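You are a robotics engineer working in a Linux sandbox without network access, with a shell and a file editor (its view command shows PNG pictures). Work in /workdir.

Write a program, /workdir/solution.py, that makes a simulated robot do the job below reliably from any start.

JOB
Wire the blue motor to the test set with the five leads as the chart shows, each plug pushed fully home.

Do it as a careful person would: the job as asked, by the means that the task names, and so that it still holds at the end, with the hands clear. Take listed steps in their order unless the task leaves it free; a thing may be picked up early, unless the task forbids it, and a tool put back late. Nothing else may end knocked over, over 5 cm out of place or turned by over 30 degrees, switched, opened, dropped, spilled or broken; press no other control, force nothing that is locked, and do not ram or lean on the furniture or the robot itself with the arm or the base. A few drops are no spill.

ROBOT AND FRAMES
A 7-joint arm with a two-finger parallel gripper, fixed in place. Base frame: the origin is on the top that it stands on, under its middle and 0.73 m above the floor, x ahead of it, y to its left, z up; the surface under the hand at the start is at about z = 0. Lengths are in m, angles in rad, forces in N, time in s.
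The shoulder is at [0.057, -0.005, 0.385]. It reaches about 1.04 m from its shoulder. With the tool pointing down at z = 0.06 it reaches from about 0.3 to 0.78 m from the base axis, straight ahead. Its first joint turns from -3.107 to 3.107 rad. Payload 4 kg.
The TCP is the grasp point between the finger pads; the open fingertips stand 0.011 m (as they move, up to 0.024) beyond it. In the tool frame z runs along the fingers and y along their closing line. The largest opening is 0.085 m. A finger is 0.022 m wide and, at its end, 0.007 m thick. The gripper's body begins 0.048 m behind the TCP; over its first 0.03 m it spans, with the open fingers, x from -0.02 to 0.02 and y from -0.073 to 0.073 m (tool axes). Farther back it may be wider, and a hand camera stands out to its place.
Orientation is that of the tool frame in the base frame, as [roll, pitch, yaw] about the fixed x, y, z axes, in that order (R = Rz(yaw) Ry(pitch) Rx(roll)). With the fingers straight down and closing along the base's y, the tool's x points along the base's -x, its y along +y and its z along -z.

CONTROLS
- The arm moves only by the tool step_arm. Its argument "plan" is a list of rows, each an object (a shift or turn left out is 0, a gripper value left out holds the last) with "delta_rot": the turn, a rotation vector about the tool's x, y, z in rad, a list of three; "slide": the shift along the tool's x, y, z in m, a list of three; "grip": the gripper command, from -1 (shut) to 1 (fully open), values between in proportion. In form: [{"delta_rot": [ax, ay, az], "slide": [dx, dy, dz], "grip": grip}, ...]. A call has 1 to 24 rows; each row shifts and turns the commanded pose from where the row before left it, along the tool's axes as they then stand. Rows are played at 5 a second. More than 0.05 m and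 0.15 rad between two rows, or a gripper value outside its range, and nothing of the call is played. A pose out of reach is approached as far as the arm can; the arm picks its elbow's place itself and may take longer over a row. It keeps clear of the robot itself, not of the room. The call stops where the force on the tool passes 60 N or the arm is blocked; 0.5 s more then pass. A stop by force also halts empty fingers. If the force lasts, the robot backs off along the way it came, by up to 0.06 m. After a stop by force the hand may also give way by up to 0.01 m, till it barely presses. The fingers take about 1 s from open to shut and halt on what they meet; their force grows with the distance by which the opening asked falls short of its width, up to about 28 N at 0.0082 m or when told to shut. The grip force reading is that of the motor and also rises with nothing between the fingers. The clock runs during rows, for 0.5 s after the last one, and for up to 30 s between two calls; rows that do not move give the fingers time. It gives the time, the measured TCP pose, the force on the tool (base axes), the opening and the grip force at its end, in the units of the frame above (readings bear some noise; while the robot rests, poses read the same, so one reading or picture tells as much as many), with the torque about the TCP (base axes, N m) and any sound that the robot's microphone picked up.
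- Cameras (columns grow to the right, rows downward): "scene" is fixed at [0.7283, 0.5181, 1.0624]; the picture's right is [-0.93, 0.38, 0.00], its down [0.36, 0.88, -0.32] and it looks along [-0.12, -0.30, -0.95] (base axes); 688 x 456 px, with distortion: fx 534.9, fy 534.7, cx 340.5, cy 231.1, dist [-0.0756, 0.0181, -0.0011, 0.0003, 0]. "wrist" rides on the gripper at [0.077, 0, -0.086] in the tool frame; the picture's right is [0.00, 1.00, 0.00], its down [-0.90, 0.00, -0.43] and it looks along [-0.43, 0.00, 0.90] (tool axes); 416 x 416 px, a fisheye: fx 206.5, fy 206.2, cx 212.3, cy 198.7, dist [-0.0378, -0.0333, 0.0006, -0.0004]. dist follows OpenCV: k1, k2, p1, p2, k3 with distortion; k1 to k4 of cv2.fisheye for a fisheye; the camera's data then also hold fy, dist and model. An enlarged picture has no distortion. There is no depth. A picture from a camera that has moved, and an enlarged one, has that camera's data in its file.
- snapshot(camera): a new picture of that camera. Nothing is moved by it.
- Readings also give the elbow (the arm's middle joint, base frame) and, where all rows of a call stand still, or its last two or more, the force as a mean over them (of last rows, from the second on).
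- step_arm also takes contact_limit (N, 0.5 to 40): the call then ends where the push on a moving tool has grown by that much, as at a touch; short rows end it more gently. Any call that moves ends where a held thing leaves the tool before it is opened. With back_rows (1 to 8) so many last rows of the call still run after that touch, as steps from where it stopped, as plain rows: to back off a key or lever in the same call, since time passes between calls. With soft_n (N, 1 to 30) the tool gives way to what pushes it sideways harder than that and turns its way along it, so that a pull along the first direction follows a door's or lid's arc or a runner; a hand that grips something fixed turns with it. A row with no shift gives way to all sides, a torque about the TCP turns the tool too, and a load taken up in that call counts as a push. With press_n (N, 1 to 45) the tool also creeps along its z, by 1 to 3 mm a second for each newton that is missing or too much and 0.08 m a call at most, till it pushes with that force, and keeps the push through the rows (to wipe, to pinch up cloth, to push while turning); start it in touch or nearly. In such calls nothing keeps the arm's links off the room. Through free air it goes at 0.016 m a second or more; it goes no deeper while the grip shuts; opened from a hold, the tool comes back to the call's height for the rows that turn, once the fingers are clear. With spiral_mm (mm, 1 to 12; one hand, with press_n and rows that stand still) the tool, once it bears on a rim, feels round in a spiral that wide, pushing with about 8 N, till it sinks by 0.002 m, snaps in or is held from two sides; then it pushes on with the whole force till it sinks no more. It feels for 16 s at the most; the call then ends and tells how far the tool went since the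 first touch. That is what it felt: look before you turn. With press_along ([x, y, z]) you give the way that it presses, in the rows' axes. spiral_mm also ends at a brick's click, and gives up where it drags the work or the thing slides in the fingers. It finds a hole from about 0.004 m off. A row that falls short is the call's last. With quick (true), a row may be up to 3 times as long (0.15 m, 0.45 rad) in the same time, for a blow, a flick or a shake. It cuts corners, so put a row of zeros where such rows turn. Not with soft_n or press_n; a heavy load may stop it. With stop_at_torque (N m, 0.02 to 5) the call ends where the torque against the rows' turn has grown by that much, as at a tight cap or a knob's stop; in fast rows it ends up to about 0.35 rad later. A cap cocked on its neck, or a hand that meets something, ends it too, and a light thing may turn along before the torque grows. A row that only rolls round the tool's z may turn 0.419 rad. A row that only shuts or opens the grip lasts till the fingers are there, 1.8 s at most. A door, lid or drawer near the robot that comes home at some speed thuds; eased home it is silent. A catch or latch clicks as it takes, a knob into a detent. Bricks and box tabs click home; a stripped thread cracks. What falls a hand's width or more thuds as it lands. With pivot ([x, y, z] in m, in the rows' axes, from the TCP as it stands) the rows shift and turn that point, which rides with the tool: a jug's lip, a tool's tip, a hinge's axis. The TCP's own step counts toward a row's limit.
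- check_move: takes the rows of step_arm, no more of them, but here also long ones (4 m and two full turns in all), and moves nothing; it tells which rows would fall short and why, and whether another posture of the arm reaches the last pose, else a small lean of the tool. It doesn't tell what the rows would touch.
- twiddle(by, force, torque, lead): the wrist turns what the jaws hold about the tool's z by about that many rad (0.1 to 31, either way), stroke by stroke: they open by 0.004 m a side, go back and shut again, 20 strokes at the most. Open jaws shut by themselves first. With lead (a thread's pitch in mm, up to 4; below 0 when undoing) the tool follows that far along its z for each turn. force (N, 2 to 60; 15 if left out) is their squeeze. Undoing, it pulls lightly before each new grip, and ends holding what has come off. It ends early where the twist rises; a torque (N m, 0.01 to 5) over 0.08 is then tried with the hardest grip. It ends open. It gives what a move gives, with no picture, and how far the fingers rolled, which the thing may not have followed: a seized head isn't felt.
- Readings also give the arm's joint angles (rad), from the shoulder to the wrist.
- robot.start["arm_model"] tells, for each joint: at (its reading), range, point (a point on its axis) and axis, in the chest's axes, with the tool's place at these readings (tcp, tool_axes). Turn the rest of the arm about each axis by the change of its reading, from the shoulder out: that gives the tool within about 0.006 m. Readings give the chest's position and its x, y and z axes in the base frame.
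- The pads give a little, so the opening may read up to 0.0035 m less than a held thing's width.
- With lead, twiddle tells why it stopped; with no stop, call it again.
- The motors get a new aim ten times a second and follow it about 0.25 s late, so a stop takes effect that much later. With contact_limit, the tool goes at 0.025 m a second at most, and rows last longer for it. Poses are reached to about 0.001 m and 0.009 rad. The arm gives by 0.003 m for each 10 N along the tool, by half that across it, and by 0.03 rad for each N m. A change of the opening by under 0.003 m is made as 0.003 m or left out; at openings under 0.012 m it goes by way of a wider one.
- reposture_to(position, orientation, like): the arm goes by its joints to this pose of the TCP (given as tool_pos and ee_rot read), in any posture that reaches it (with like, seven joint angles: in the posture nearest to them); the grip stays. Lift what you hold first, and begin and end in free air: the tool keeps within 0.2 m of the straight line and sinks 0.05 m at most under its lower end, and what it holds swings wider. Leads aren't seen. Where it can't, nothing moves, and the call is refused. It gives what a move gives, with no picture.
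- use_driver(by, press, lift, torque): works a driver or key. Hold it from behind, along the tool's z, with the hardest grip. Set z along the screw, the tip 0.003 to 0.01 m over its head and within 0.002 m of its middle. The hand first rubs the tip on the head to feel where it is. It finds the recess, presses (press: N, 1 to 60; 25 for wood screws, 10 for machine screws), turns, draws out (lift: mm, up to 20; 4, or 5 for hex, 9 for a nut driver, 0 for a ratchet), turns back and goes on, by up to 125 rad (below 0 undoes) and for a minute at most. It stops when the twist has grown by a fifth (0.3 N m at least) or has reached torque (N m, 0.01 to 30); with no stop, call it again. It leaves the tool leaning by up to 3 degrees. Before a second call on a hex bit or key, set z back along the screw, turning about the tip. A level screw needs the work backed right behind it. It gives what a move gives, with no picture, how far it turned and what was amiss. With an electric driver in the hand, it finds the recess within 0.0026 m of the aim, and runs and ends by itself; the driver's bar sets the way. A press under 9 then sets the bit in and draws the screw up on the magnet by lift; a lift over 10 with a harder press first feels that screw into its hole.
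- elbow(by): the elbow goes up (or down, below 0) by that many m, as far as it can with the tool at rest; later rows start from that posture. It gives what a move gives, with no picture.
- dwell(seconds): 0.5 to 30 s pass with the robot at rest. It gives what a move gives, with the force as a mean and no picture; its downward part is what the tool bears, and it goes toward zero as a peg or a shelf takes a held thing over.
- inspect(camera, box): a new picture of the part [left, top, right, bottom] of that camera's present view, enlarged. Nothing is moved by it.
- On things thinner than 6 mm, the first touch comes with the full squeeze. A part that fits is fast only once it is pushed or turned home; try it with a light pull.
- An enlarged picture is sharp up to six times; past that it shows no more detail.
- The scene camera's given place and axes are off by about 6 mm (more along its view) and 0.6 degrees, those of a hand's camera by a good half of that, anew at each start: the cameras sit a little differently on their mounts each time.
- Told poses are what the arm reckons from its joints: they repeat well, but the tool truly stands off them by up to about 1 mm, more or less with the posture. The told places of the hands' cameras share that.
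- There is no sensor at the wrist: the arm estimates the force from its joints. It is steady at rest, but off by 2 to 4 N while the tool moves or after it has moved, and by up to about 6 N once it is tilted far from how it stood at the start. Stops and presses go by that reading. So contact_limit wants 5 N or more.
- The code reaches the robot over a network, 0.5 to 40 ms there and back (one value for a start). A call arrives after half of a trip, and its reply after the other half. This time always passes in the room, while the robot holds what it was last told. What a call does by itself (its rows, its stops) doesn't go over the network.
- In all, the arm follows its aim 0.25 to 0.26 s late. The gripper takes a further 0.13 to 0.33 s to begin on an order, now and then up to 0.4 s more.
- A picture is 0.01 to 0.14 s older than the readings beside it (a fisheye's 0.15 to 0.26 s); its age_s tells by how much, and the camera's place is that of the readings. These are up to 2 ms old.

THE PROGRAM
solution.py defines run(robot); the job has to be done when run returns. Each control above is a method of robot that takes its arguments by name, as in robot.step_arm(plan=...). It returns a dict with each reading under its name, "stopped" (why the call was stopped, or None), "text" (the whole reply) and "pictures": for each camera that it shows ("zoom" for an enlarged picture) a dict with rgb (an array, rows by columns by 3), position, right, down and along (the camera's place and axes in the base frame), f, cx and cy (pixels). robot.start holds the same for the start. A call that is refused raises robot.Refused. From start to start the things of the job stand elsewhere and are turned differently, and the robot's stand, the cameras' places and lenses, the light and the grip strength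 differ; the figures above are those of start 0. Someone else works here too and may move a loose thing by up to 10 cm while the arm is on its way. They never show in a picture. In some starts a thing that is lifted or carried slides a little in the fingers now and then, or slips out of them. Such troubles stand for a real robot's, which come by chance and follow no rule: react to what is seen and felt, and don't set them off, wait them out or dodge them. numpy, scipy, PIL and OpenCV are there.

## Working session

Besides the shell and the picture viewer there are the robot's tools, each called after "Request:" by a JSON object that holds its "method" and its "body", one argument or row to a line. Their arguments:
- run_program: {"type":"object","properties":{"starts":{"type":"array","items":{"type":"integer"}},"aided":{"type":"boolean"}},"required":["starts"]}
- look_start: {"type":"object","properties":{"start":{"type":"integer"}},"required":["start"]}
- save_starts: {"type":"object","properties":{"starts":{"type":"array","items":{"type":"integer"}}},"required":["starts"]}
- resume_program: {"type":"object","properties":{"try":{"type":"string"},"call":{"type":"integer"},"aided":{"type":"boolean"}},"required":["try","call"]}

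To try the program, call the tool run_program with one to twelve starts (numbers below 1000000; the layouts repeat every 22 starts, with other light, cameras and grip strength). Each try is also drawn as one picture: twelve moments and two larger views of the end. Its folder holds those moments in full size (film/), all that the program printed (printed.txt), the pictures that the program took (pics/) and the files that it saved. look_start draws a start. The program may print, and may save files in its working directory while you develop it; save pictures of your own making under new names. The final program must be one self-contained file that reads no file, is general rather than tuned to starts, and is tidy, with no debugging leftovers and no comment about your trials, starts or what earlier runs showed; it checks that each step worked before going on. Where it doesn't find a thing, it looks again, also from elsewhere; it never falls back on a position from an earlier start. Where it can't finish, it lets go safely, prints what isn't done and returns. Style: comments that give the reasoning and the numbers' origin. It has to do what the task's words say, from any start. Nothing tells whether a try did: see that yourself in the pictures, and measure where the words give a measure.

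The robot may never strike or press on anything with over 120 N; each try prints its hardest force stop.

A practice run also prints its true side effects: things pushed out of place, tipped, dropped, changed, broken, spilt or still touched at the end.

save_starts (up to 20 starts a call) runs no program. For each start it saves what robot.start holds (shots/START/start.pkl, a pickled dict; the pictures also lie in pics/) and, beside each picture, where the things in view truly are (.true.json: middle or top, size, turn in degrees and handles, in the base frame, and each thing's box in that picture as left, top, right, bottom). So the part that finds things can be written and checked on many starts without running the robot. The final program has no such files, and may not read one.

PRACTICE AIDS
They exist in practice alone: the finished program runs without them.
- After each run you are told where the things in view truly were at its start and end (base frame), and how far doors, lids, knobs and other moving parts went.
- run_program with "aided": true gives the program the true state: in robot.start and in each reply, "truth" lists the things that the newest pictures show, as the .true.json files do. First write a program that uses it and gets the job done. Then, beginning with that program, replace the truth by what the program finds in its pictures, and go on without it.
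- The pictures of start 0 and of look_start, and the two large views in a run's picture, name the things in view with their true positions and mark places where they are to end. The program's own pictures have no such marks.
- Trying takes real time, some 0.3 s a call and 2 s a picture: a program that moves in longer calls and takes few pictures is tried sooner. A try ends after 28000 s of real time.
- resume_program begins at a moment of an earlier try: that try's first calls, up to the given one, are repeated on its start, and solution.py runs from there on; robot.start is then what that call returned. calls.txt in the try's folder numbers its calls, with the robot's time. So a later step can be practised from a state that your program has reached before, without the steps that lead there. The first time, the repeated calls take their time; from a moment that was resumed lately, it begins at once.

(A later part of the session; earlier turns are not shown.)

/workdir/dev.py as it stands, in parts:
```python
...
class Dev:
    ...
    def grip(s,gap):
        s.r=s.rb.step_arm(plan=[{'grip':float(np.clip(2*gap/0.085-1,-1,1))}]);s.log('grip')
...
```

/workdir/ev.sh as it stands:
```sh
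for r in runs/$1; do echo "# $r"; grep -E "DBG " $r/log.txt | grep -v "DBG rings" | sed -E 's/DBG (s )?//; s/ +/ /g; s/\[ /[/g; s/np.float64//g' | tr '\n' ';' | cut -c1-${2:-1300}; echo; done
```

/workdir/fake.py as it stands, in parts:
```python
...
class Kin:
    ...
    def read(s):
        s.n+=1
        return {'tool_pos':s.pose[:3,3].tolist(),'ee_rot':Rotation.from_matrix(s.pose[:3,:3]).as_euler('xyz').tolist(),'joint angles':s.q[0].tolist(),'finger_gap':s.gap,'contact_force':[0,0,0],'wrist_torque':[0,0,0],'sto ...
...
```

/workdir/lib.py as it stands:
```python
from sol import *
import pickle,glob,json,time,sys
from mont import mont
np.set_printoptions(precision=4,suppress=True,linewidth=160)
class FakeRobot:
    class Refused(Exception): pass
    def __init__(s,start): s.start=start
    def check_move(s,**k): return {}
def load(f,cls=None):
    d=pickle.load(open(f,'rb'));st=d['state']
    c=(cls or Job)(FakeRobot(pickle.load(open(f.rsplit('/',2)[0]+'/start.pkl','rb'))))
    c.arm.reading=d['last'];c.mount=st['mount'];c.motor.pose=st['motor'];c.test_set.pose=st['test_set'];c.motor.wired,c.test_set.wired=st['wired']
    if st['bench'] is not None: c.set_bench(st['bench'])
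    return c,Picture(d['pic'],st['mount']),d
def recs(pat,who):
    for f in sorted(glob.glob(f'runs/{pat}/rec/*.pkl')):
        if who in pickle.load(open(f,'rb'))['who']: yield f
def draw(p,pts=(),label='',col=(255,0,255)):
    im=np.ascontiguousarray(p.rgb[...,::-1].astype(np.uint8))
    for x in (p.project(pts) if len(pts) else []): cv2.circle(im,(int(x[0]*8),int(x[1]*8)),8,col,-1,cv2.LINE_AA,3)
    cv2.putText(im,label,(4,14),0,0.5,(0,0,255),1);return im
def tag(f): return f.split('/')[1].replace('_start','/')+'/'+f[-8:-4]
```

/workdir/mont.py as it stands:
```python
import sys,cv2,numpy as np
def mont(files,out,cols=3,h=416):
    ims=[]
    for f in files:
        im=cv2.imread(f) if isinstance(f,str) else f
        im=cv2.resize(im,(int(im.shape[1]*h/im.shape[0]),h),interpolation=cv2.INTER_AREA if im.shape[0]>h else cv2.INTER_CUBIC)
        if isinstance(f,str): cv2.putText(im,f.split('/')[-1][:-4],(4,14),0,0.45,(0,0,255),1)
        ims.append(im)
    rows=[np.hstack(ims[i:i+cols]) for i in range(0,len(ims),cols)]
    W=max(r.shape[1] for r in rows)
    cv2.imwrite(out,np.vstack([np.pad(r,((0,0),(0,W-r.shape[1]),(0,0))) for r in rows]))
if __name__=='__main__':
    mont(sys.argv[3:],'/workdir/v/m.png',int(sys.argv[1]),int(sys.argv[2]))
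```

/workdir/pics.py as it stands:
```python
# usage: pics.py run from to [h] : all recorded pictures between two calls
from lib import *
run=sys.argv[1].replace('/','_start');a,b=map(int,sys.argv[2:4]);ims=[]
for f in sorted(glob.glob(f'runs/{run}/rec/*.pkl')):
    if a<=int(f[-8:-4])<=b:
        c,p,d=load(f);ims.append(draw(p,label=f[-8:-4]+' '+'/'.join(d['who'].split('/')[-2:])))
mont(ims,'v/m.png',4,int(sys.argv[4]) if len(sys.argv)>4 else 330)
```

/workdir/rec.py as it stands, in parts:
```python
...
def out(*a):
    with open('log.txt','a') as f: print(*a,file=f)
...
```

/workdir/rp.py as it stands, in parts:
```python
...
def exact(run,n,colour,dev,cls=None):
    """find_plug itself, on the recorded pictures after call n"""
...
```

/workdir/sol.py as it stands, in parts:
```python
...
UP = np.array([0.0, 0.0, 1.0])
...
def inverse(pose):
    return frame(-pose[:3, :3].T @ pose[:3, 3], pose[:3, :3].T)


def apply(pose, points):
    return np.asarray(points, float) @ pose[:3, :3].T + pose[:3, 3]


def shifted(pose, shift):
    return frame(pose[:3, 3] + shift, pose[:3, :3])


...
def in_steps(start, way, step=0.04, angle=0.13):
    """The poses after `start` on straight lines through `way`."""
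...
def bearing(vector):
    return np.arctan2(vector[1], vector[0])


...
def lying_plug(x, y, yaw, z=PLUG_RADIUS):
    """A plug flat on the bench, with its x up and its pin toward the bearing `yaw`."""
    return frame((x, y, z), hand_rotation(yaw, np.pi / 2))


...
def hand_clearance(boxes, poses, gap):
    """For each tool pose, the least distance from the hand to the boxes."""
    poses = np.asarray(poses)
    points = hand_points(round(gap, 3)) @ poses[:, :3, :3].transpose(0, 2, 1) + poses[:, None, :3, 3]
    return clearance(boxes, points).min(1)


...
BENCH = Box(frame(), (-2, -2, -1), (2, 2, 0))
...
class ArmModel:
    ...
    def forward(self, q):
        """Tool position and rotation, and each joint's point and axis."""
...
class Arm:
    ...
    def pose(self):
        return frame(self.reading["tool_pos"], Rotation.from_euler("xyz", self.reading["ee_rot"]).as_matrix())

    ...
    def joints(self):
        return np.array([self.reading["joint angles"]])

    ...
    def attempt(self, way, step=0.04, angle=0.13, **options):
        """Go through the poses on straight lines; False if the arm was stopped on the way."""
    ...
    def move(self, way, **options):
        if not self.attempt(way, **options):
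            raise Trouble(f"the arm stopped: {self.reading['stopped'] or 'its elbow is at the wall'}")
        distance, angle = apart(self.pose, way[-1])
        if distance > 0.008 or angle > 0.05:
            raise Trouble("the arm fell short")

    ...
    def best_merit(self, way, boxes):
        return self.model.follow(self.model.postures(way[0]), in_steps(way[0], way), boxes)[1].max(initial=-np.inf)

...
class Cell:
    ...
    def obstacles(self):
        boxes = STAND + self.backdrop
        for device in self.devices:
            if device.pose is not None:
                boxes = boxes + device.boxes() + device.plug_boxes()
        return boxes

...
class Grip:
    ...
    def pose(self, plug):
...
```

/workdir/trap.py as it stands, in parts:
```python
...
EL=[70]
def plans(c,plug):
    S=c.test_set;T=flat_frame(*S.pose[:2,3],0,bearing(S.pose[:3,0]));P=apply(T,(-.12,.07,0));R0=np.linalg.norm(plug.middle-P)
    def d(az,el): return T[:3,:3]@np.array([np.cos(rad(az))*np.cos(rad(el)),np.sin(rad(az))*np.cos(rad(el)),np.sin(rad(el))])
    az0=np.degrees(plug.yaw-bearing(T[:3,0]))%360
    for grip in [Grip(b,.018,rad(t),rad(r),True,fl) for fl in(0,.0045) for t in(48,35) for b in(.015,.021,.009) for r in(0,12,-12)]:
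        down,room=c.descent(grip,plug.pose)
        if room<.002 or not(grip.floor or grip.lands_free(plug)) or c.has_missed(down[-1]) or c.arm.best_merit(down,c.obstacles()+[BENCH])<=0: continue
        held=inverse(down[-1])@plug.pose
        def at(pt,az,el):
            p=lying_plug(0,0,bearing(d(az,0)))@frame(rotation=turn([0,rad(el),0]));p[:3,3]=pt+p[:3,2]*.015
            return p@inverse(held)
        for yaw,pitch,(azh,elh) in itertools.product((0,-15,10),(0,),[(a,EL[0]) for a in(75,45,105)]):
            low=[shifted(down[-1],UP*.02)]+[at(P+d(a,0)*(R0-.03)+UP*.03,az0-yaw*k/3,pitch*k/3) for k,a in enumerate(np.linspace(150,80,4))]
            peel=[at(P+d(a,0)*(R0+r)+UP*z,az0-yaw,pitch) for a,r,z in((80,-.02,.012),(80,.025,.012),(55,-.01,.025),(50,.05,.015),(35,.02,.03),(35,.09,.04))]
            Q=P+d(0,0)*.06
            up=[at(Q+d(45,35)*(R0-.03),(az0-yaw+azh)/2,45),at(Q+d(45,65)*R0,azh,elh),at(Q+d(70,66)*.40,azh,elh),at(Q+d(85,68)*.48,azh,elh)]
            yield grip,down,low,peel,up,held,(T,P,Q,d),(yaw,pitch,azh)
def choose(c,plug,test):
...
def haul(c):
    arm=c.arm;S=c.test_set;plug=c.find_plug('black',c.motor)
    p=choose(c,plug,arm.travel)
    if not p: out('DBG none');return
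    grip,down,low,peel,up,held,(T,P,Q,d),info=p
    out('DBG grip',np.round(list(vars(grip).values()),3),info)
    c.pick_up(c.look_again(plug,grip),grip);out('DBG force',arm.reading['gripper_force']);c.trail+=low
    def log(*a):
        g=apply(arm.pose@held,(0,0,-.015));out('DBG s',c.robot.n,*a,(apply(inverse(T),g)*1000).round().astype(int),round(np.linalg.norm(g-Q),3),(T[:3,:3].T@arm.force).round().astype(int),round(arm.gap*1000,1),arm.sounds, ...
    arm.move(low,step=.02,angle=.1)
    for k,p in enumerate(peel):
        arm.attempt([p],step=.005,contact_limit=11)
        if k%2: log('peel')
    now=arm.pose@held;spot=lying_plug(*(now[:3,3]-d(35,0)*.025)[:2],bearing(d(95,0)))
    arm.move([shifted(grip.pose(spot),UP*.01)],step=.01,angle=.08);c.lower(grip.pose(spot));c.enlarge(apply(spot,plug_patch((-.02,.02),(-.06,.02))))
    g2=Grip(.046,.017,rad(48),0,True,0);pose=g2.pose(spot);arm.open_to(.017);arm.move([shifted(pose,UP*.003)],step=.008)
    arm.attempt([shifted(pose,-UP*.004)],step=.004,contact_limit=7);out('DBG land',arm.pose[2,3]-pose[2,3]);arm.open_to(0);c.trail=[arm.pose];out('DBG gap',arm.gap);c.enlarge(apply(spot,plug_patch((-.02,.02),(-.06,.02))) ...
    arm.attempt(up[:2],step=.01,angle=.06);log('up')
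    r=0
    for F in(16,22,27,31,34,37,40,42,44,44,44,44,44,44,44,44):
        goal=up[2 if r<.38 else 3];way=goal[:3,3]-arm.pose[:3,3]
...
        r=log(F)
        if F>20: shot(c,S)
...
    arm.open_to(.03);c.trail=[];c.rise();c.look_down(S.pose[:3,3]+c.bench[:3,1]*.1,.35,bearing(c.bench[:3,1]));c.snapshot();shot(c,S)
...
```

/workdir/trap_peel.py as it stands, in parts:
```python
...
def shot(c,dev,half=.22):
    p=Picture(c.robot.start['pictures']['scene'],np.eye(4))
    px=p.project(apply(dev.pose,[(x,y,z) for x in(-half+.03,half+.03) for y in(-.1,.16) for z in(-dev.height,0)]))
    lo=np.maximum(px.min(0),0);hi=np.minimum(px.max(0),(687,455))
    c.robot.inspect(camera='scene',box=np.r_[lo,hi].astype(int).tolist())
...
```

View /workdir/v/m.png

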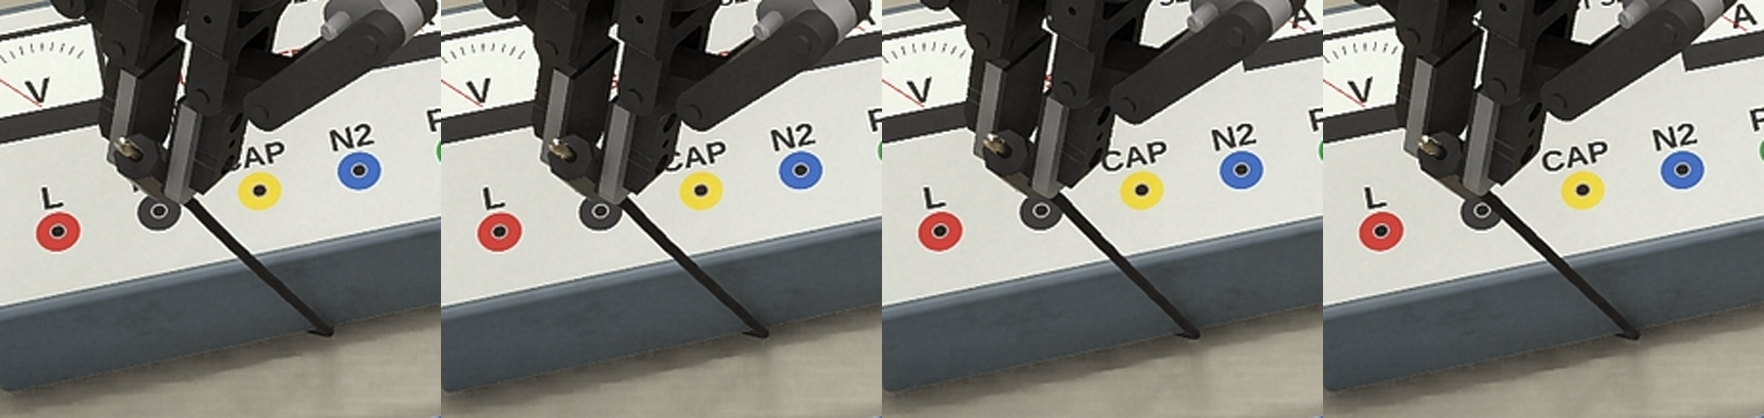

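```bash
cd /workdir && python - <<'E'
s=open('trap.py').read()
i=s.index("    now=arm.pose@held;spot=");j=s.index("    arm.attempt(up[:2]")
blk=s[i:j];s=s[:i]+"    shot(c,S)\n"+s[j:]
blk=blk.replace("now=arm.pose@held;spot=lying_plug(*(now[:3,3]-d(35,0)*.025)[:2],bearing(d(95,0)))","spot=lying_plug(*(P+d(149,0)*(np.linalg.norm(plug.pose[:3,3]-P)-.006))[:2],bearing(d(152,0)))")
blk=blk.replace("arm.move([shifted(grip.pose(spot),UP*.01)],step=.01,angle=.08)","arm.attempt([low[0],shifted(grip.pose(spot),UP*.02)],step=.01,angle=.08)")
blk+="    held=inverse(pose)@spot\n"
s=s.replace("    arm.move(low,step=.02,angle=.1)\n",blk+"    fix=lambda ps:[shifted(p,-apply(p,(0,0,0))+apply(p@held0,(0,0,0))-(p@held)[:3,3]+p[:3,3]) for p in ps];low,peel=fix(low),fix(peel)\n    arm.attempt(low[1:],step=.02,angle=.1)\n")
s=s.replace("    out('DBG grip'","    held0=held;out('DBG grip'")
open('trap.py','w').write(s)
E
sed -n '/^def haul/,$p' trap.py | cut -c1-220
```

```text
def haul(c):
    arm=c.arm;S=c.test_set;plug=c.find_plug('black',c.motor)
    p=choose(c,plug,arm.travel)
    if not p: out('DBG none');return
    grip,down,low,peel,up,held,(T,P,Q,d),info=p
    held0=held;out('DBG grip',np.round(list(vars(grip).values()),3),info)
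    c.pick_up(c.look_again(plug,grip),grip);out('DBG force',arm.reading['gripper_force']);c.trail+=low
    def log(*a):
        g=apply(arm.pose@held,(0,0,-.015));out('DBG s',c.robot.n,*a,(apply(inverse(T),g)*1000).round().astype(int),round(np.linalg.norm(g-Q),3),(T[:3,:3].T@arm.force).round().astype(int),round(arm.gap*1000,1),arm.sounds,
    spot=lying_plug(*(P+d(149,0)*(np.linalg.norm(plug.pose[:3,3]-P)-.006))[:2],bearing(d(152,0)))
    arm.attempt([low[0],shifted(grip.pose(spot),UP*.02)],step=.01,angle=.08);c.lower(grip.pose(spot));c.enlarge(apply(spot,plug_patch((-.02,.02),(-.06,.02))))
    g2=Grip(.046,.017,rad(48),0,True,0);pose=g2.pose(spot);arm.open_to(.017);arm.move([shifted(pose,UP*.003)],step=.008)
    arm.attempt([shifted(pose,-UP*.004)],step=.004,contact_limit=7);out('DBG land',arm.pose[2,3]-pose[2,3]);arm.open_to(0);c.trail=[arm.pose];out('DBG gap',arm.gap);c.enlarge(apply(spot,plug_patch((-.02,.02),(-.06,.02)))
    held=inverse(pose)@spot
    fix=lambda ps:[shifted(p,-apply(p,(0,0,0))+apply(p@held0,(0,0,0))-(p@held)[:3,3]+p[:3,3]) for p in ps];low,peel=fix(low),fix(peel)
    arm.attempt(low[1:],step=.02,angle=.1)
    for k,p in enumerate(peel):
        arm.attempt([p],step=.005,contact_limit=11)
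        if k%2: log('peel')
    shot(c,S)
    arm.attempt(up[:2],step=.01,angle=.06);log('up')
    r=0
    for F in(16,22,27,31,34,37,40,42,44,44,44,44,44,44,44,44):
        goal=up[2 if r<.38 else 3];way=goal[:3,3]-arm.pose[:3,3]
        arm.play([{}]*(24 if F<20 else 10),press_n=F,press_along=(arm.pose[:3,:3].T@way/np.linalg.norm(way)).tolist())
        r=log(F)
        if F>20: shot(c,S)
        if arm.gap<.001 or r>.5: break
    if arm.gap>.001: arm.attempt(up[1::-1]+peel[-2:-1],step=.015)
    arm.open_to(.03);c.trail=[];c.rise();c.look_down(S.pose[:3,3]+c.bench[:3,1]*.1,.35,bearing(c.bench[:3,1]));c.snapshot();shot(c,S)
def go(c,n):
    EL[0]={13:66,57:54,79:60}.get(n,75)
    c.survey()
    for _ in range(1):
        if not c.trouble_in(haul,c): break
```

Request:
{"method": "run_program", "body": {
  "starts": [13,57,79],
  "aided": true
}}

```text
start 13: the program ran to its end; ended at 222 s after 168 calls; force stops 0; side effects: none; picture: runs/042_start13/film.png
truly, at the start (base frame, m): red test lead middle [0.47, 0.303, 0.003]; red plug middle [0.779, 0.307, 0.006], turned -80.0 degrees; red plug middle [0.16, 0.306, 0.006], turned 84.0 degrees; black test lead middle [0.55, 0.184, 0.002]; black plug middle [0.852, 0.115, 0.006], turned -104.0 degrees; black plug middle [0.248, 0.25, 0.011], turned -62.0 degrees; yellow test lead middle [0.593, 0.362, 0.002]; yellow plug middle [0.902, 0.351, 0.006], turned 61.0 degrees; yellow plug middle [0.283, 0.372, 0.006], turned 49.0 degrees; blue test lead middle [0.428, 0.27, 0.003]; blue plug middle [0.733, 0.26, 0.006], turned 102.0 degrees; blue plug middle [0.127, 0.27, 0.006], turned 94.0 degrees; green test lead middle [0.435, 0.295, 0.002]; green plug middle [0.738, 0.341, 0.006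], turned 64.0 degrees; green plug middle [0.137, 0.221, 0.006], turned 69.0 degrees; blue motor middle [0.326, 0.154, 0.069], turned -179.0 degrees
truly, at the end (base frame, m): red test lead middle [0.47, 0.303, 0.004]; red plug middle [0.779, 0.307, 0.006], turned -90.0 degrees; red plug middle [0.16, 0.306, 0.006], turned 85.0 degrees; black test lead middle [0.686, 0.268, -0.002]; black plug middle [0.852, 0.115, 0.006], turned -89.0 degrees; black plug middle [0.71, 0.446, -0.116], turned 142.0 degrees; yellow test lead middle [0.593, 0.362, 0.002]; yellow plug middle [0.902, 0.351, 0.006], turned 61.0 degrees; yellow plug middle [0.283, 0.372, 0.006], turned 55.0 degrees; blue test lead middle [0.444, 0.283, 0.003]; blue plug middle [0.749, 0.254, 0.006], turned 58.0 degrees; blue plug middle [0.135, 0.272, 0.006], turned -51.0 degrees; green test lead middle [0.436, 0.291, 0.002]; green plug middle [0.742, 0.332, 0.006], turned 86.0 degrees; green plug middle [0.137, 0.221, 0.006], turned 88.0 degrees; motor test set middle [0.612, 0.14, 0.037], turned 179.0 degrees

start 57: the program ran to its end; ended at 226 s after 169 calls; force stops 0; side effects: none; picture: runs/042_start57/film.png
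truly, at the start (base frame, m): red test lead middle [0.47, 0.303, 0.003]; red plug middle [0.779, 0.307, 0.006], turned -80.0 degrees; red plug middle [0.16, 0.306, 0.006], turned 84.0 degrees; black test lead middle [0.55, 0.184, 0.002]; black plug middle [0.248, 0.25, 0.011], turned -62.0 degrees; yellow test lead middle [0.593, 0.362, 0.002]; yellow plug middle [0.902, 0.351, 0.006], turned 61.0 degrees; yellow plug middle [0.283, 0.372, 0.006], turned 49.0 degrees; blue test lead middle [0.428, 0.27, 0.003]; blue plug middle [0.733, 0.26, 0.006], turned 102.0 degrees; blue plug middle [0.127, 0.27, 0.006], turned 94.0 degrees; green test lead middle [0.435, 0.295, 0.002]; green plug middle [0.738, 0.341, 0.006], turned 64.0 degrees; green plug middle [0.137, 0.221, 0.006], turned 69.0 degrees; blue motor middle [0.326, 0.154, 0.069], turned -179.0 degrees; motor test set middle [0.613, 0.139, 0.038], turned 179.0 degrees
truly, at the end (base frame, m): red test lead middle [0.47, 0.303, 0.004]; red plug middle [0.779, 0.307, 0.006], turned -81.0 degrees; red plug middle [0.16, 0.306, 0.006], turned 82.0 degrees; black test lead middle [0.692, 0.265, 0.001]; black plug middle [0.852, 0.115, 0.006], turned -73.0 degrees; black plug middle [0.726, 0.445, -0.104], turned 147.0 degrees; yellow test lead middle [0.593, 0.362, 0.002]; yellow plug middle [0.902, 0.351, 0.006], turned 62.0 degrees; yellow plug middle [0.283, 0.372, 0.006], turned 42.0 degrees; blue test lead middle [0.434, 0.278, 0.003]; blue plug middle [0.743, 0.259, 0.006], turned 48.0 degrees; blue plug middle [0.126, 0.27, 0.006], turned 40.0 degrees; green test lead middle [0.435, 0.296, 0.002]; green plug middle [0.738, 0.341, 0.006], turned -60.0 degrees; green plug middle [0.137, 0.221, 0.006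], turned 90.0 degrees; motor test set middle [0.612, 0.139, 0.037], turned 179.0 degrees

start 79: the program ran to its end; ended at 214 s after 167 calls; force stops 0; side effects: none; picture: runs/042_start79/film.png
truly, at the start (base frame, m): red test lead middle [0.47, 0.303, 0.003]; red plug middle [0.779, 0.307, 0.006], turned -80.0 degrees; red plug middle [0.16, 0.306, 0.006], turned 84.0 degrees; black test lead middle [0.55, 0.184, 0.002]; black plug middle [0.852, 0.115, 0.006], turned -104.0 degrees; black plug middle [0.248, 0.25, 0.011], turned -62.0 degrees; yellow test lead middle [0.593, 0.362, 0.002]; yellow plug middle [0.902, 0.351, 0.006], turned 61.0 degrees; yellow plug middle [0.283, 0.372, 0.006], turned 49.0 degrees; blue test lead middle [0.428, 0.27, 0.003]; blue plug middle [0.733, 0.26, 0.006], turned 102.0 degrees; blue plug middle [0.127, 0.27, 0.006], turned 94.0 degrees; green test lead middle [0.435, 0.295, 0.002]; green plug middle [0.738, 0.341, 0.006], turned 64.0 degrees; green plug middle [0.137, 0.221, 0.006], turned 69.0 degrees; blue motor middle [0.326, 0.154, 0.069], turned -179.0 degrees
truly, at the end (base frame, m): red test lead middle [0.47, 0.303, 0.003]; red plug middle [0.779, 0.308, 0.006], turned -74.0 degrees; red plug middle [0.16, 0.306, 0.006], turned 84.0 degrees; black test lead middle [0.705, 0.268, 0.001]; black plug middle [0.852, 0.115, 0.006], turned -100.0 degrees; black plug middle [0.754, 0.444, -0.104], turned 70.0 degrees; yellow test lead middle [0.593, 0.362, 0.002]; yellow plug middle [0.902, 0.351, 0.006], turned 63.0 degrees; yellow plug middle [0.283, 0.372, 0.006], turned 48.0 degrees; blue test lead middle [0.434, 0.278, 0.003]; blue plug middle [0.742, 0.256, 0.006],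 turned 56.0 degrees; blue plug middle [0.125, 0.27, 0.006], turned 40.0 degrees; green test lead middle [0.434, 0.295, 0.002]; green plug middle [0.738, 0.341, 0.006], turned 64.0 degrees; green plug middle [0.137, 0.221, 0.006], turned 89.0 degrees; motor test set middle [0.612, 0.14, 0.037], turned 179.0 degrees
```

```bash
cd /workdir && ./ev.sh '042_*' | tr ';' '\n' | cut -c1-130 | grep -vE "^(3[47]|4[024]) .* 0\.0 *$" | awk 'NF' | head -70 | awk '!($2>=34 && $0 ~ / 0\.[0-9] +$/)'; python pics.py 042/79 100 135 380
```

```text
# runs/042_start13
grip [0.015 0.018 0.838 0. 1. 0.004] (0, 0, 75)
force 30.6
land 0.002366272367136057
gap 0.0026
117 peel [-73 333 11] 0.263 [0 -3 0] 2.9 
119 peel [68 293 15] 0.258 [-2 -1 -1] 2.9 
121 peel [151 258 37] 0.285 [-4 -2 -2] 2.9 
124 up [16 153 252] 0.276 [1 2 -1] 2.6 
125 16 [7 186 309] 0.337 [0 -4 -12] 2.6 
126 22 [4 196 328] 0.357 [0 -4 -18] 2.6 
128 27 [3 200 335] 0.365 [0 -8 -24] 2.6 
130 31 [1 206 328] 0.36 [0 -2 -8] 2.6 the arm was blocked (hand
132 34 [-1 211 326] 0.36 [1 -2 -10] 2.6 the arm was blocked (hand
134 37 [-2 219 321] 0.359 [0 -2 -8] 2.6 the arm was blocked (hand
136 40 [-3 224 317] 0.357 [0 -1 -7] 2.6 the arm was blocked (hand
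138 42 [-1 226 315] 0.356 [0 -1 -5] 2.6 the arm was blocked (hand
140 44 [-1 226 316] 0.358 [2 -5 -12] 2.6 
142 44 [-1 226 316] 0.358 [2 -5 -12] 2.6 
144 44 [-1 226 317] 0.358 [2 -5 -12] 2.6 
146 44 [-1 226 317] 0.358 [2 -5 -12] 2.6 
148 44 [-1 226 317] 0.358 [2 -5 -12] 2.6 
150 44 [-1 226 317] 0.358 [2 -5 -12] 2.6 
152 44 [-1 226 317] 0.358 [2 -5 -12] 2.6 
154 44 [-1 226 317] 0.358 [2 -5 -12] 2.6 
===== END 0 t 221.7 real 269
# runs/042_start57
grip [0.015 0.018 0.838 0. 1. 0. ] (0, 0, 75)
force 28.7
land 0.0015662723671360547
gap 0.0027
117 peel [-73 332 12] 0.263 [-1 -8 0] 2.7 
119 peel [67 292 13] 0.256 [-3 -3 0] 2.7 
121 peel [150 258 36] 0.284 [-4 -7 -1] 2.7 
124 up [19 161 247] 0.275 [1 2 -1] 2.4 
125 16 [10 192 301] 0.332 [-1 -4 -10] 2.7 
126 22 [8 204 321] 0.354 [0 -7 -16] 2.7 
128 27 [5 214 326] 0.362 [-1 -9 -17] 2.7 
130 31 [0 226 316] 0.358 [0 -2 -3] 2.7 the arm was blocked (hand
132 34 [-1 231 313] 0.357 [0 -2 -3] 2.4 the arm was blocked (hand
134 37 [-1 234 311] 0.356 [-1 0 -3] 2.4 the arm was blocked (hand 
136 40 [-1 233 312] 0.357 [-1 -2 -6] 2.4 
138 42 [-1 233 312] 0.357 [-1 -2 -6] 2.4 
140 44 [-1 233 312] 0.357 [-1 -2 -7] 2.4 
142 44 [-1 233 312] 0.357 [-1 -2 -7] 2.4 
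144 44 [-1 233 312] 0.357 [-1 -2 -6] 2.4 
146 44 [-2 233 312] 0.357 [-1 -3 -7] 2.4 
148 44 [-2 232 312] 0.357 [-1 -2 -8] 2.7 
150 44 [-2 232 312] 0.357 [-1 -2 -8] 2.7 
152 44 [-2 232 312] 0.357 [-1 -2 -8] 2.7 
154 44 [-2 232 312] 0.357 [-1 -2 -8] 2.7 
===== END 0 t 225.8 real 266
# runs/042_start79
grip [0.015 0.018 0.838 0. 1. 0.004] (0, 0, 75)
force 44.7
land 0.0004662723671360579
gap 0.0024
116 peel [-72 334 12] 0.265 [0 -6 0] 2.4 
118 peel [68 294 13] 0.258 [-1 -5 -1] 2.4 
120 peel [151 260 37] 0.286 [-4 -4 -2] 2.4 
123 up [18 156 253] 0.279 [0 -1 -1] 2.0 
124 16 [11 180 295] 0.323 [0 -7 -14] 2.0 
125 22 [8 193 319] 0.349 [0 -7 -10] 2.0 
127 27 [5 204 339] 0.37 [-1 -7 -19] 2.0 
129 31 [3 212 334] 0.368 [1 -5 -9] 2.4 the arm was blocked
 the 
131 34 [0 220 330] 0.367 [1 -6 -7] 2.4 the arm was blocked
 the 
133 37 [-1 227 325] 0.366 [0 -5 -7] 2.4 the arm was blocked
 the 
```

View /workdir/v/m.png

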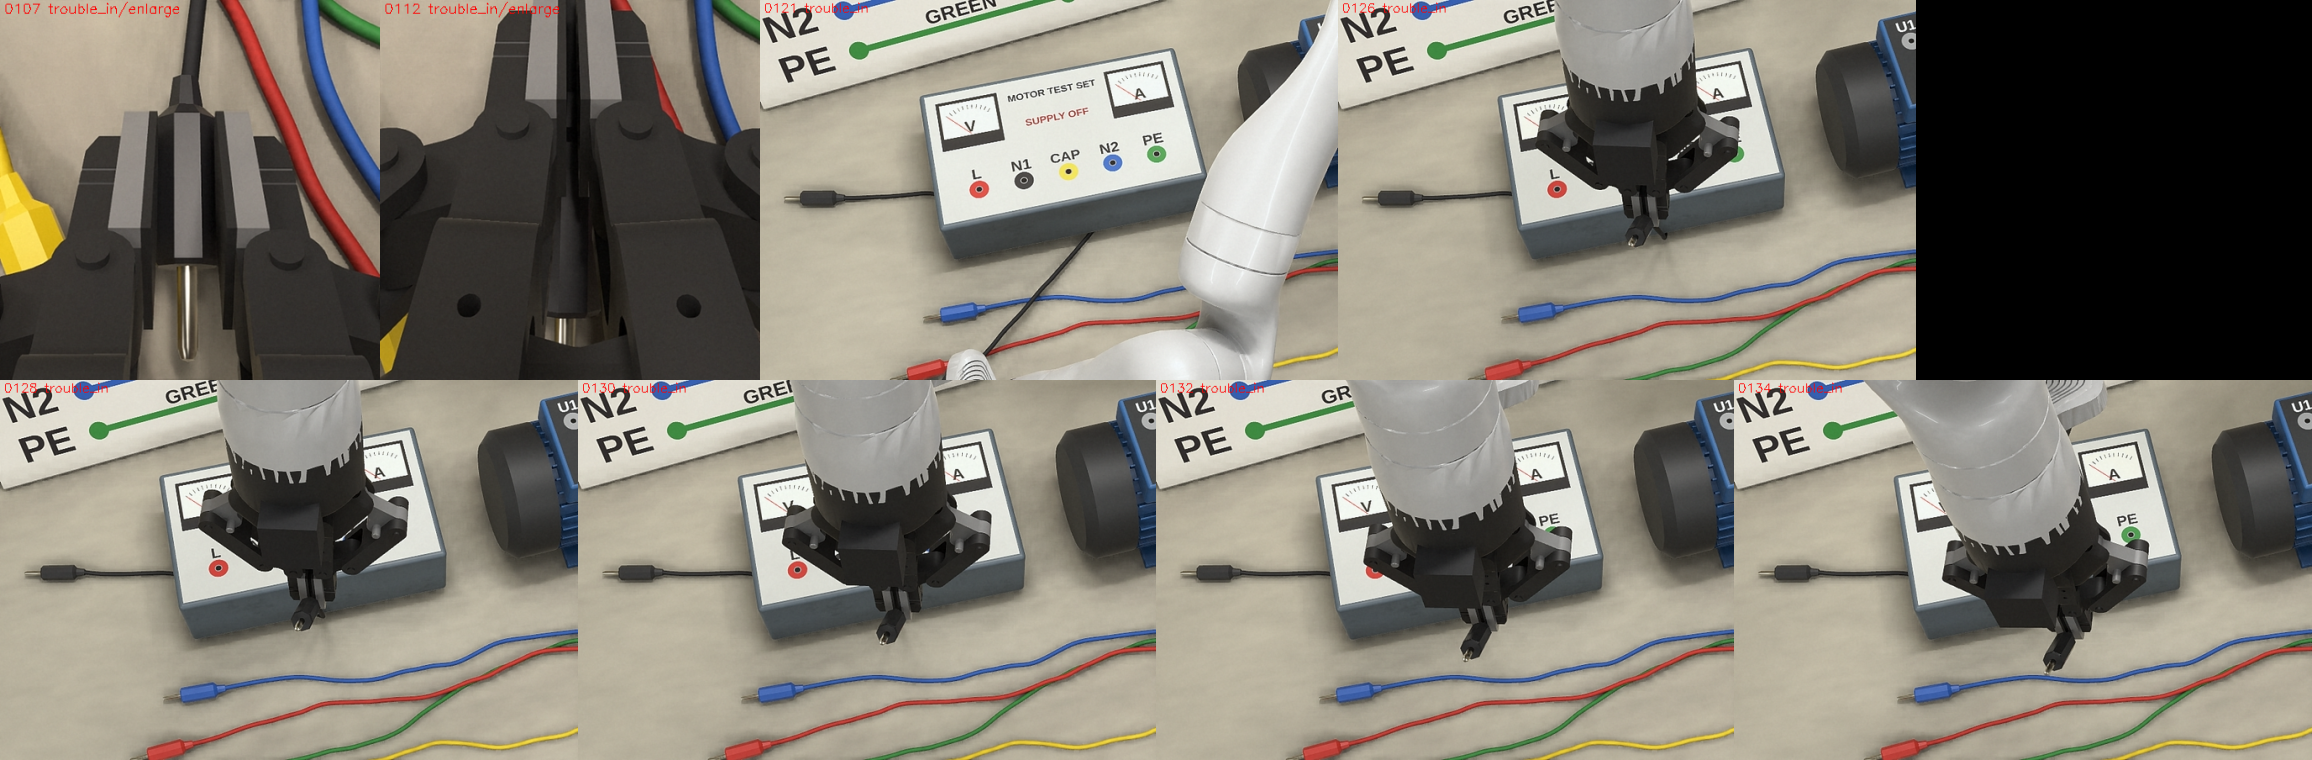

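```bash
cd /workdir && cat rec.py | head -40; for s in 13 57 79; do grep -n "blocked" runs/042_start$s/printed.txt | head -1 | cut -c1-200; grep -E "^ *(128|129|130|131|140)\b" runs/042_start$s/calls.txt | cut -c1-330; done; sed -n '/^class ArmModel/,/def solve/p' src/a_base.py
```

```text
"""Development only: a robot proxy that records calls, pictures and truth."""
import pickle, time, numpy as np, cv2, traceback, sys, os
KNOWN=('time_s','tool_pos','ee_rot','contact_force','wrist_torque','finger_gap','gripper_force','joint angles','elbow','chest position','chest axes',"joints allow a turn about the tool's z of",'mean force')
def out(*a):
    with open('log.txt','a') as f: print(*a,file=f)
class Rec:
    def __init__(s,robot,n0=0):
        s._r=robot;s.start=robot.start;s.Refused=robot.Refused;s.n=n0;s.last=robot.start;s.t0=time.time()
        os.makedirs('rec',exist_ok=True)
        pickle.dump(robot.start,open('start.pkl','wb'))
        s.truth=robot.start.get('truth');s.job=None
    def __getattr__(s,name):
        f=getattr(s._r,name)
        def call(**k):
            s.n+=1
            who='/'.join(fr.name for fr in traceback.extract_stack()[:-1] if fr.filename.endswith('sol.py'))[-60:]
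            try: r=f(**k)
            except s.Refused as e:
                out(s.n,name,'REFUSED',e,who);raise
            if r.get('truth'): s.truth=r['truth']
            if 'tool_pos' in r:
                s.last=r
                extra=[l[:80] for l in r['text'].split('\n') if l.split(':')[0] not in KNOWN]
                if name=='reposture_to': extra.append('like '+str(np.round(np.subtract(r['joint angles'],k['like']),2).tolist()))
                extra=[e for e in extra if not e.startswith(('hardest press','stops so far','mean force'))]
                out(s.n,name[:4],'t',r['time_s'],'p',r['tool_pos'],'F',r['contact_force'],'gap',r['finger_gap'],'q',np.round(r['joint angles'],1).tolist(),who.split('/',0)[0][-34:],extra or '')
            elif name=='check_move':
                if 'would fall short' in r['text']: out(s.n,'check',r['text'][:170],who[-30:])
            for cam,pic in r.get('pictures',{}).items():
                st={}
                if s.job is not None:
                    st=dict(mount=s.job.mount,motor=s.job.motor.pose,test_set=s.job.test_set.pose,wired=(dict(s.job.motor.wired),dict(s.job.test_set.wired)),bench=s.job.bench)
                pickle.dump(dict(pic=pic,last={a:b for a,b in s.last.items() if a not in('pictures','truth')},truth=r.get('truth'),who=who,state=st),open(f'rec/{s.n:04d}.pkl','wb'))
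                out(s.n,'pic',cam,'f',pic['f'],who[-40:])
            return r
        return call
128 179.2 s step_arm
129 179.3 s inspect
130 182.3 s step_arm
131 182.3 s inspect
140 195.9 s step_arm
128 188.6 s step_arm
129 188.6 s inspect
130 191.6 s step_arm
131 191.6 s inspect
140 199.5 s step_arm
128 173.3 s inspect
129 176.3 s step_arm
130 176.4 s inspect
131 179.4 s step_arm
140 187.8 s inspect
class ArmModel:
    """Kinematics for many postures at once, to foresee where straight moves lead."""

    def __init__(self, start):
        model, chest = start["arm_model"], np.array(start["chest position"])
        self.at = np.array(model["at"])
        self.low, self.high = np.array(model["range"]).T
        self.points = np.array(model["point"]) + chest
        self.axes = np.array(model["axis"]) / np.linalg.norm(model["axis"], axis=1)[:, None]
        self.tool = frame(np.array(model["tcp"]) + chest,
                          Rotation.from_matrix(np.array(model["tool_axes"]).T).as_matrix())

    def forward(self, q):
        """Tool position and rotation, and each joint's point and axis."""
        rotation, shift = np.tile(np.eye(3), (len(q), 1, 1)), np.zeros((len(q), 3))
        points, axes = [], []
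        for point, axis, angle in zip(self.points, self.axes, (q - self.at).T):
            points.append(rotation @ point + shift)
            axes.append(rotation @ axis)
            rotation = rotation @ turn(angle[:, None] * axis)
            shift = points[-1] - rotation @ point
        return (rotation @ self.tool[:3, 3] + shift, rotation @ self.tool[:3, :3],
                np.stack(points, 1), np.stack(axes, 1))

    def solve(self, q, pose, rounds):
```

```bash
cd /workdir && for s in 13 57 79; do grep -E "^(128|129|130|140) step" -A1 runs/042_start$s/log.txt | grep -v "DBG\|^--\|pic" | cut -c1-300; done; grep -E "^12[135] step" runs/039_start79/log.txt | cut -c1-200; cat > t5.py <<'E'
from lib import *
for run,n in (('042_start13',129),('042_start57',129),('042_start79',128),('039_start79',126),('039_start13',124)):
    c,p,d=load(f'runs/{run}/rec/{n:04d}.pkl');a=c.arm;pos,R,pts,ax=a.model.forward(a.joints)
    tip=apply(a.pose,(0,0,.018));u=np.array([.6,.21,0])-tip;u/=np.linalg.norm(u)
    print(run,np.round(np.sum(np.cross(tip-pts[0],u*30)*ax[0],1),1),'off',np.degrees(np.arccos(u@a.pose[:3,2])).round(),a.joints.round(2),a.reading['elbow'])
E
python t5.py
```

```text
128 step t 179.2 p [0.6105, 0.3155, 0.3238] F [-0.5, -8.2, -24.4] gap 0.0026 q [0.1, 0.9, -0.8, 1.1, -2.7, -1.2, 0.6] trouble_in/play 
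130 step t 182.3 p [0.6078, 0.3205, 0.3169] F [0.4, -2.1, -8.1] gap 0.0026 q [0.1, 0.9, -0.8, 1.1, -2.7, -1.2, 0.5] trouble_in/play ['stopped in row 10: the arm was blocked (hand on something outside); the commande']
140 step t 195.9 p [0.6035, 0.3395, 0.3127] F [1.5, -4.9, -12.4] gap 0.0026 q [0.4, 1.3, -0.8, 0.1, -2.6, -2.0, 0.7] trouble_in/play ['out of reach, approached as far as the arm can: row 5 (row 5: joint 4, 6 at its ']
128 step t 188.6 p [0.6125, 0.3255, 0.3203] F [-1.3, -9.4, -16.6] gap 0.0027 q [0.3, 0.9, -0.6, 0.8, -2.7, -1.5, 0.6] trouble_in/play 
130 step t 191.6 p [0.6074, 0.3374, 0.3117] F [0.1, -1.9, -3.4] gap 0.0027 q [0.3, 1.0, -0.6, 0.7, -2.7, -1.6, 0.6] trouble_in/play ['stopped in row 10: the arm was blocked (hand on something outside); the commande']
140 step t 199.5 p [0.6056, 0.3443, 0.3103] F [-0.7, -1.7, -6.6] gap 0.0024 q [0.5, 1.3, -0.6, 0.0, -2.6, -2.0, 0.7] trouble_in/play ['out of reach, approached as far as the arm can: row 1 (row 1: joint 4, 6 at its ']
129 step t 176.3 p [0.6108, 0.3255, 0.3257] F [0.5, -4.6, -9.3] gap 0.0024 q [0.1, 1.0, -1.0, 0.9, -2.5, -1.4, 0.5] trouble_in/play ['stopped in row 10: the arm was blocked; the commanded pose is now the measured o']
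121 step t 187.3 p [0.6327, 0.2841, 0.3647] F [-3.0, -6.2, -25.0] gap 0.0128 q [-0.0, 0.7, -0.8, 1.3, -2.7, -0.9, 0.1] trouble_in/play 
123 step t 192.6 p [0.6339, 0.286, 0.3725] F [-3.8, -6.2, -28.0] gap 0.0128 q [-0.0, 0.7, -0.8, 1.3, -2.7, -0.9, 0.1] trouble_in/play 
125 step t 198.0 p [0.6364, 0.2865, 0.3774] F [-4.1, -10.0, -27.8] gap 0.0128 q [-0.0, 0.7, -0.8, 1.3, -2.7, -0.9, 0.1] trouble_in/play 
042_start13 [-5.3 16.1 10.5  9.9  3.3 -4.5 -0. ] off 36.0 [[ 0.05  0.85 -0.84  1.1  -2.7  -1.18  0.56]] [0.374, 0.008, 0.6649]
042_start57 [-5.6 17.7  7.8  9.5  2.9 -3.1  0. ] off 26.0 [[ 0.28  0.92 -0.64  0.82 -2.7  -1.46  0.57]] [0.381, 0.0869, 0.6419]
042_start79 [-5.2 16.6 10.   8.5  2.5 -4.3 -0. ] off 30.0 [[ 0.09  0.93 -0.99  0.97 -2.49 -1.37  0.45]] [0.3941, 0.0229, 0.64]
039_start79 [-2.8 16.8  8.  13.3  0.9 -6.1 -0. ] off 39.0 [[-0.02  0.66 -0.76  1.28 -2.72 -0.93  0.06]] [0.3149, -0.0129, 0.7189]
039_start13 [-2.9 16.7  8.1 13.2  0.9 -6.  -0. ] off 39.0 [[-0.03  0.66 -0.77  1.29 -2.72 -0.93  0.06]] [0.3148, -0.0139, 0.719]
```

```bash
cd /workdir && python - <<'E'
s=open('trap.py').read()
s=s.replace("EL=[70]","EL=[150,65]")
i=s.index("            up=[");j=s.index("            yield grip,down")
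s=s[:i]+"            up=[at(Q+d(50,35)*(R0-.03),az0-yaw,25),at(Q+d(90,60)*R0,azh,elh),at(Q+d(*EL)*(R0+.03),azh,elh),at(Q+d(*EL)*.58,azh,elh)]\n"+s[j:]
s=s.replace("[(a,EL[0]) for a in(75,45,105)]","[(EL[0]+a,EL[1]-14) for a in(0,-20,20)]")
s=s.replace("arm.attempt(up[:2],step=.01,angle=.06)","arm.attempt(up[:3],step=.01,angle=.06)")
s=s.replace("goal=up[2 if r<.38 else 3];way=goal[:3,3]-arm.pose[:3,3]","way=d(*EL)")
s=s.replace("EL[0]={13:66,57:54,79:60}.get(n,75)","EL[:]={13:(150,65),57:(130,62),79:(165,70)}.get(n,(150,65))")
s=s.replace("r>.5: break","r>.56 or arm.reading['stopped'] and F>36: break")
s=s.replace("arm.attempt(up[1::-1]+peel[-2:-1],step=.015)","arm.attempt(up[2::-1]+peel[-2:-1],step=.015)")
s=s.replace("Q=P+d(0,0)*.06","Q=P+d(0,0)*.08")
open('trap.py','w').write(s)
E
cat > t5.py <<'E'
from rp import *
import trap
c,plug=exact('040_start57',80,'black',0)
B=c.obstacles()+[BENCH]
for el in ((150,65),(130,62),(165,70)):
    trap.EL[:]=el
    for p in itertools.islice(trap.plans(c,plug),3):
        way=sum(p[1:5],[]);print(el,p[-1],[round(float(c.arm.best_merit(way[:k],B)),2) for k in(-4,-2,-1,None)],round(hand_clearance(c.obstacles(),in_steps(way[3],way[3:]),.013).min(),3),np.degrees(np.arccos(way[-2][:3,2]@-p[6][3](*el))).round(),way[-1][:3,3].round(2))
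E
python t5.py
```

```text
(150, 65) (0, 0, 150) [0.5, 0.5, 0.5, 0.5] 0.005 28.0 [0.37 0.33 0.54]
(150, 65) (0, 0, 130) [0.5, 0.5, 0.5, 0.5] 0.005 28.0 [0.37 0.33 0.54]
(150, 65) (0, 0, 170) [0.5, 0.5, 0.5, 0.4] 0.005 28.0 [0.37 0.33 0.54]
(130, 62) (0, 0, 130) [0.5, 0.5, 0.5, 0.21] 0.005 28.0 [0.4  0.41 0.53]
(130, 62) (0, 0, 110) [0.5, 0.5, 0.5, 0.25] 0.005 28.0 [0.4  0.41 0.53]
(130, 62) (0, 0, 150) [0.5, 0.5, 0.5, 0.18] 0.005 28.0 [0.41 0.42 0.53]
(165, 70) (0, 0, 165) [0.5, 0.5, 0.5, 0.23] 0.005 28.0 [0.39 0.26 0.56]
(165, 70) (0, 0, 145) [0.5, 0.5, 0.5, 0.4] 0.005 28.0 [0.39 0.26 0.56]
(165, 70) (0, 0, 185) [0.5, 0.5, 0.5, -inf] 0.005 28.0 [0.39 0.26 0.56]
```

Request:
{"method": "run_program", "body": {
  "starts": [13,57,79],
  "aided": true
}}

```text
start 13: the program ran to its end; ended at 238 s after 170 calls; force stops 0; side effects: none; picture: runs/043_start13/film.png
truly, at the start (base frame, m): red test lead middle [0.47, 0.303, 0.003]; red plug middle [0.779, 0.307, 0.006], turned -80.0 degrees; red plug middle [0.16, 0.306, 0.006], turned 84.0 degrees; black test lead middle [0.55, 0.184, 0.002]; black plug middle [0.852, 0.115, 0.006], turned -104.0 degrees; black plug middle [0.248, 0.25, 0.011], turned -62.0 degrees; yellow test lead middle [0.593, 0.362, 0.002]; yellow plug middle [0.902, 0.351, 0.006], turned 61.0 degrees; yellow plug middle [0.283, 0.372, 0.006], turned 49.0 degrees; blue test lead middle [0.428, 0.27, 0.003]; blue plug middle [0.733, 0.26, 0.006], turned 102.0 degrees; blue plug middle [0.127, 0.27, 0.006], turned 94.0 degrees; green test lead middle [0.435, 0.295, 0.002]; green plug middle [0.738, 0.341, 0.006], turned 64.0 degrees; green plug middle [0.137, 0.221, 0.006], turned 69.0 degrees; blue motor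 middle [0.326, 0.154, 0.069], turned -179.0 degrees
truly, at the end (base frame, m): red test lead middle [0.47, 0.303, 0.003]; red plug middle [0.779, 0.307, 0.006], turned -78.0 degrees; red plug middle [0.16, 0.306, 0.006], turned 82.0 degrees; black test lead middle [0.629, 0.345, -0.052]; black plug middle [0.723, 0.201, 0.009], turned 65.0 degrees; black plug middle [0.675, 0.398, -0.276], turned -90.0 degrees; yellow test lead middle [0.593, 0.362, 0.002]; yellow plug middle [0.902, 0.351, 0.006], turned 33.0 degrees; yellow plug middle [0.283, 0.372, 0.006], turned 41.0 degrees; blue test lead middle [0.433, 0.278, 0.003]; blue plug middle [0.741, 0.259, 0.006], turned 74.0 degrees; blue plug middle [0.125, 0.27, 0.006], turned 72.0 degrees; green test lead middle [0.435, 0.295, 0.002]; green plug middle [0.739, 0.337, 0.006], turned 49.0 degrees; green plug middle [0.137, 0.221, 0.006], turned 88.0 degrees; motor test set middle [0.575, 0.162, 0.037], turned -158.0 degrees

start 57: the program ran to its end; ended at 248 s after 157 calls; force stops 0; side effects: none; picture: runs/043_start57/film.png
truly, at the start (base frame, m): red test lead middle [0.47, 0.303, 0.003]; red plug middle [0.779, 0.307, 0.006], turned -80.0 degrees; red plug middle [0.16, 0.306, 0.006], turned 84.0 degrees; black test lead middle [0.55, 0.184, 0.002]; black plug middle [0.248, 0.25, 0.011], turned -62.0 degrees; yellow test lead middle [0.593, 0.362, 0.002]; yellow plug middle [0.902, 0.351, 0.006], turned 61.0 degrees; yellow plug middle [0.283, 0.372, 0.006], turned 49.0 degrees; blue test lead middle [0.428, 0.27, 0.003]; blue plug middle [0.733, 0.26, 0.006], turned 102.0 degrees; blue plug middle [0.127, 0.27, 0.006], turned 94.0 degrees; green test lead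 middle [0.435, 0.295, 0.002]; green plug middle [0.738, 0.341, 0.006], turned 64.0 degrees; green plug middle [0.137, 0.221, 0.006], turned 69.0 degrees; blue motor middle [0.326, 0.154, 0.069], turned -179.0 degrees; motor test set middle [0.613, 0.139, 0.038], turned 179.0 degrees
truly, at the end (base frame, m): red test lead middle [0.473, 0.301, 0.003]; red plug middle [0.782, 0.286, 0.006], turned -81.0 degrees; red plug middle [0.164, 0.306, 0.006], turned 82.0 degrees; black test lead middle [0.634, 0.336, -0.027]; black plug middle [0.77, 0.181, 0.006], turned 67.0 degrees; black plug middle [0.635, 0.446, -0.211], turned -113.0 degrees; yellow test lead middle [0.593, 0.362, 0.002]; yellow plug middle [0.902, 0.351, 0.006], turned 51.0 degrees; yellow plug middle [0.283, 0.372, 0.006], turned 46.0 degrees; blue test lead middle [0.44, 0.281, 0.003]; blue plug middle [0.747, 0.258, 0.006], turned 72.0 degrees; blue plug middle [0.131, 0.271, 0.006], turned -19.0 degrees; green test lead middle [0.436, 0.293, 0.002]; green plug middle [0.741, 0.339, 0.006], turned 57.0 degrees; green plug middle [0.137, 0.221, 0.006], turned 87.0 degrees; motor test set middle [0.575, 0.169, 0.038], turned -157.0 degrees

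start 79: the program ran to its end; ended at 237 s after 170 calls; force stops 0; side effects: te black lead b does not stay where it was left; picture: runs/043_start79/film.png
truly, at the start (base frame, m): red test lead middle [0.47, 0.303, 0.003]; red plug middle [0.779, 0.307, 0.006], turned -80.0 degrees; red plug middle [0.16, 0.306, 0.006], turned 84.0 degrees; black test lead middle [0.55, 0.184, 0.002]; black plug middle [0.852, 0.115, 0.006], turned -104.0 degrees; black plug middle [0.248, 0.25, 0.011], turned -62.0 degrees; yellow test lead middle [0.593, 0.362, 0.002]; yellow plug middle [0.902, 0.351, 0.006], turned 61.0 degrees; yellow plug middle [0.283, 0.372, 0.006], turned 49.0 degrees; blue test lead middle [0.428, 0.27, 0.003]; blue plug middle [0.733, 0.26, 0.006], turned 102.0 degrees; blue plug middle [0.127, 0.27, 0.006], turned 94.0 degrees; green test lead middle [0.435, 0.295, 0.002]; green plug middle [0.738, 0.341, 0.006], turned 64.0 degrees; green plug middle [0.137, 0.221, 0.006], turned 69.0 degrees; blue motor middle [0.326, 0.154, 0.069], turned -179.0 degrees
truly, at the end (base frame, m): red test lead middle [0.47, 0.303, 0.003]; red plug middle [0.779, 0.307, 0.006], turned -80.0 degrees; red plug middle [0.16, 0.306, 0.006], turned 82.0 degrees; black test lead middle [0.621, 0.364, -0.07]; black plug middle [0.698, 0.248, 0.008], turned 108.0 degrees; yellow test lead middle [0.593, 0.362, 0.002]; yellow plug middle [0.902, 0.351, 0.006], turned 57.0 degrees; yellow plug middle [0.283, 0.372, 0.006], turned 52.0 degrees; blue test lead middle [0.433, 0.278, 0.003]; blue plug middle [0.741, 0.262, 0.006], turned 66.0 degrees; blue plug middle [0.125, 0.27, 0.006], turned 66.0 degrees; green test lead middle [0.434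, 0.295, 0.002]; green plug middle [0.738, 0.341, 0.006], turned 58.0 degrees; green plug middle [0.137, 0.221, 0.006], turned 89.0 degrees; motor test set middle [0.575, 0.159, 0.037], turned -158.0 degrees; wiring chart middle [0.686, -0.104, 0.133], turned -175.0 degrees
```

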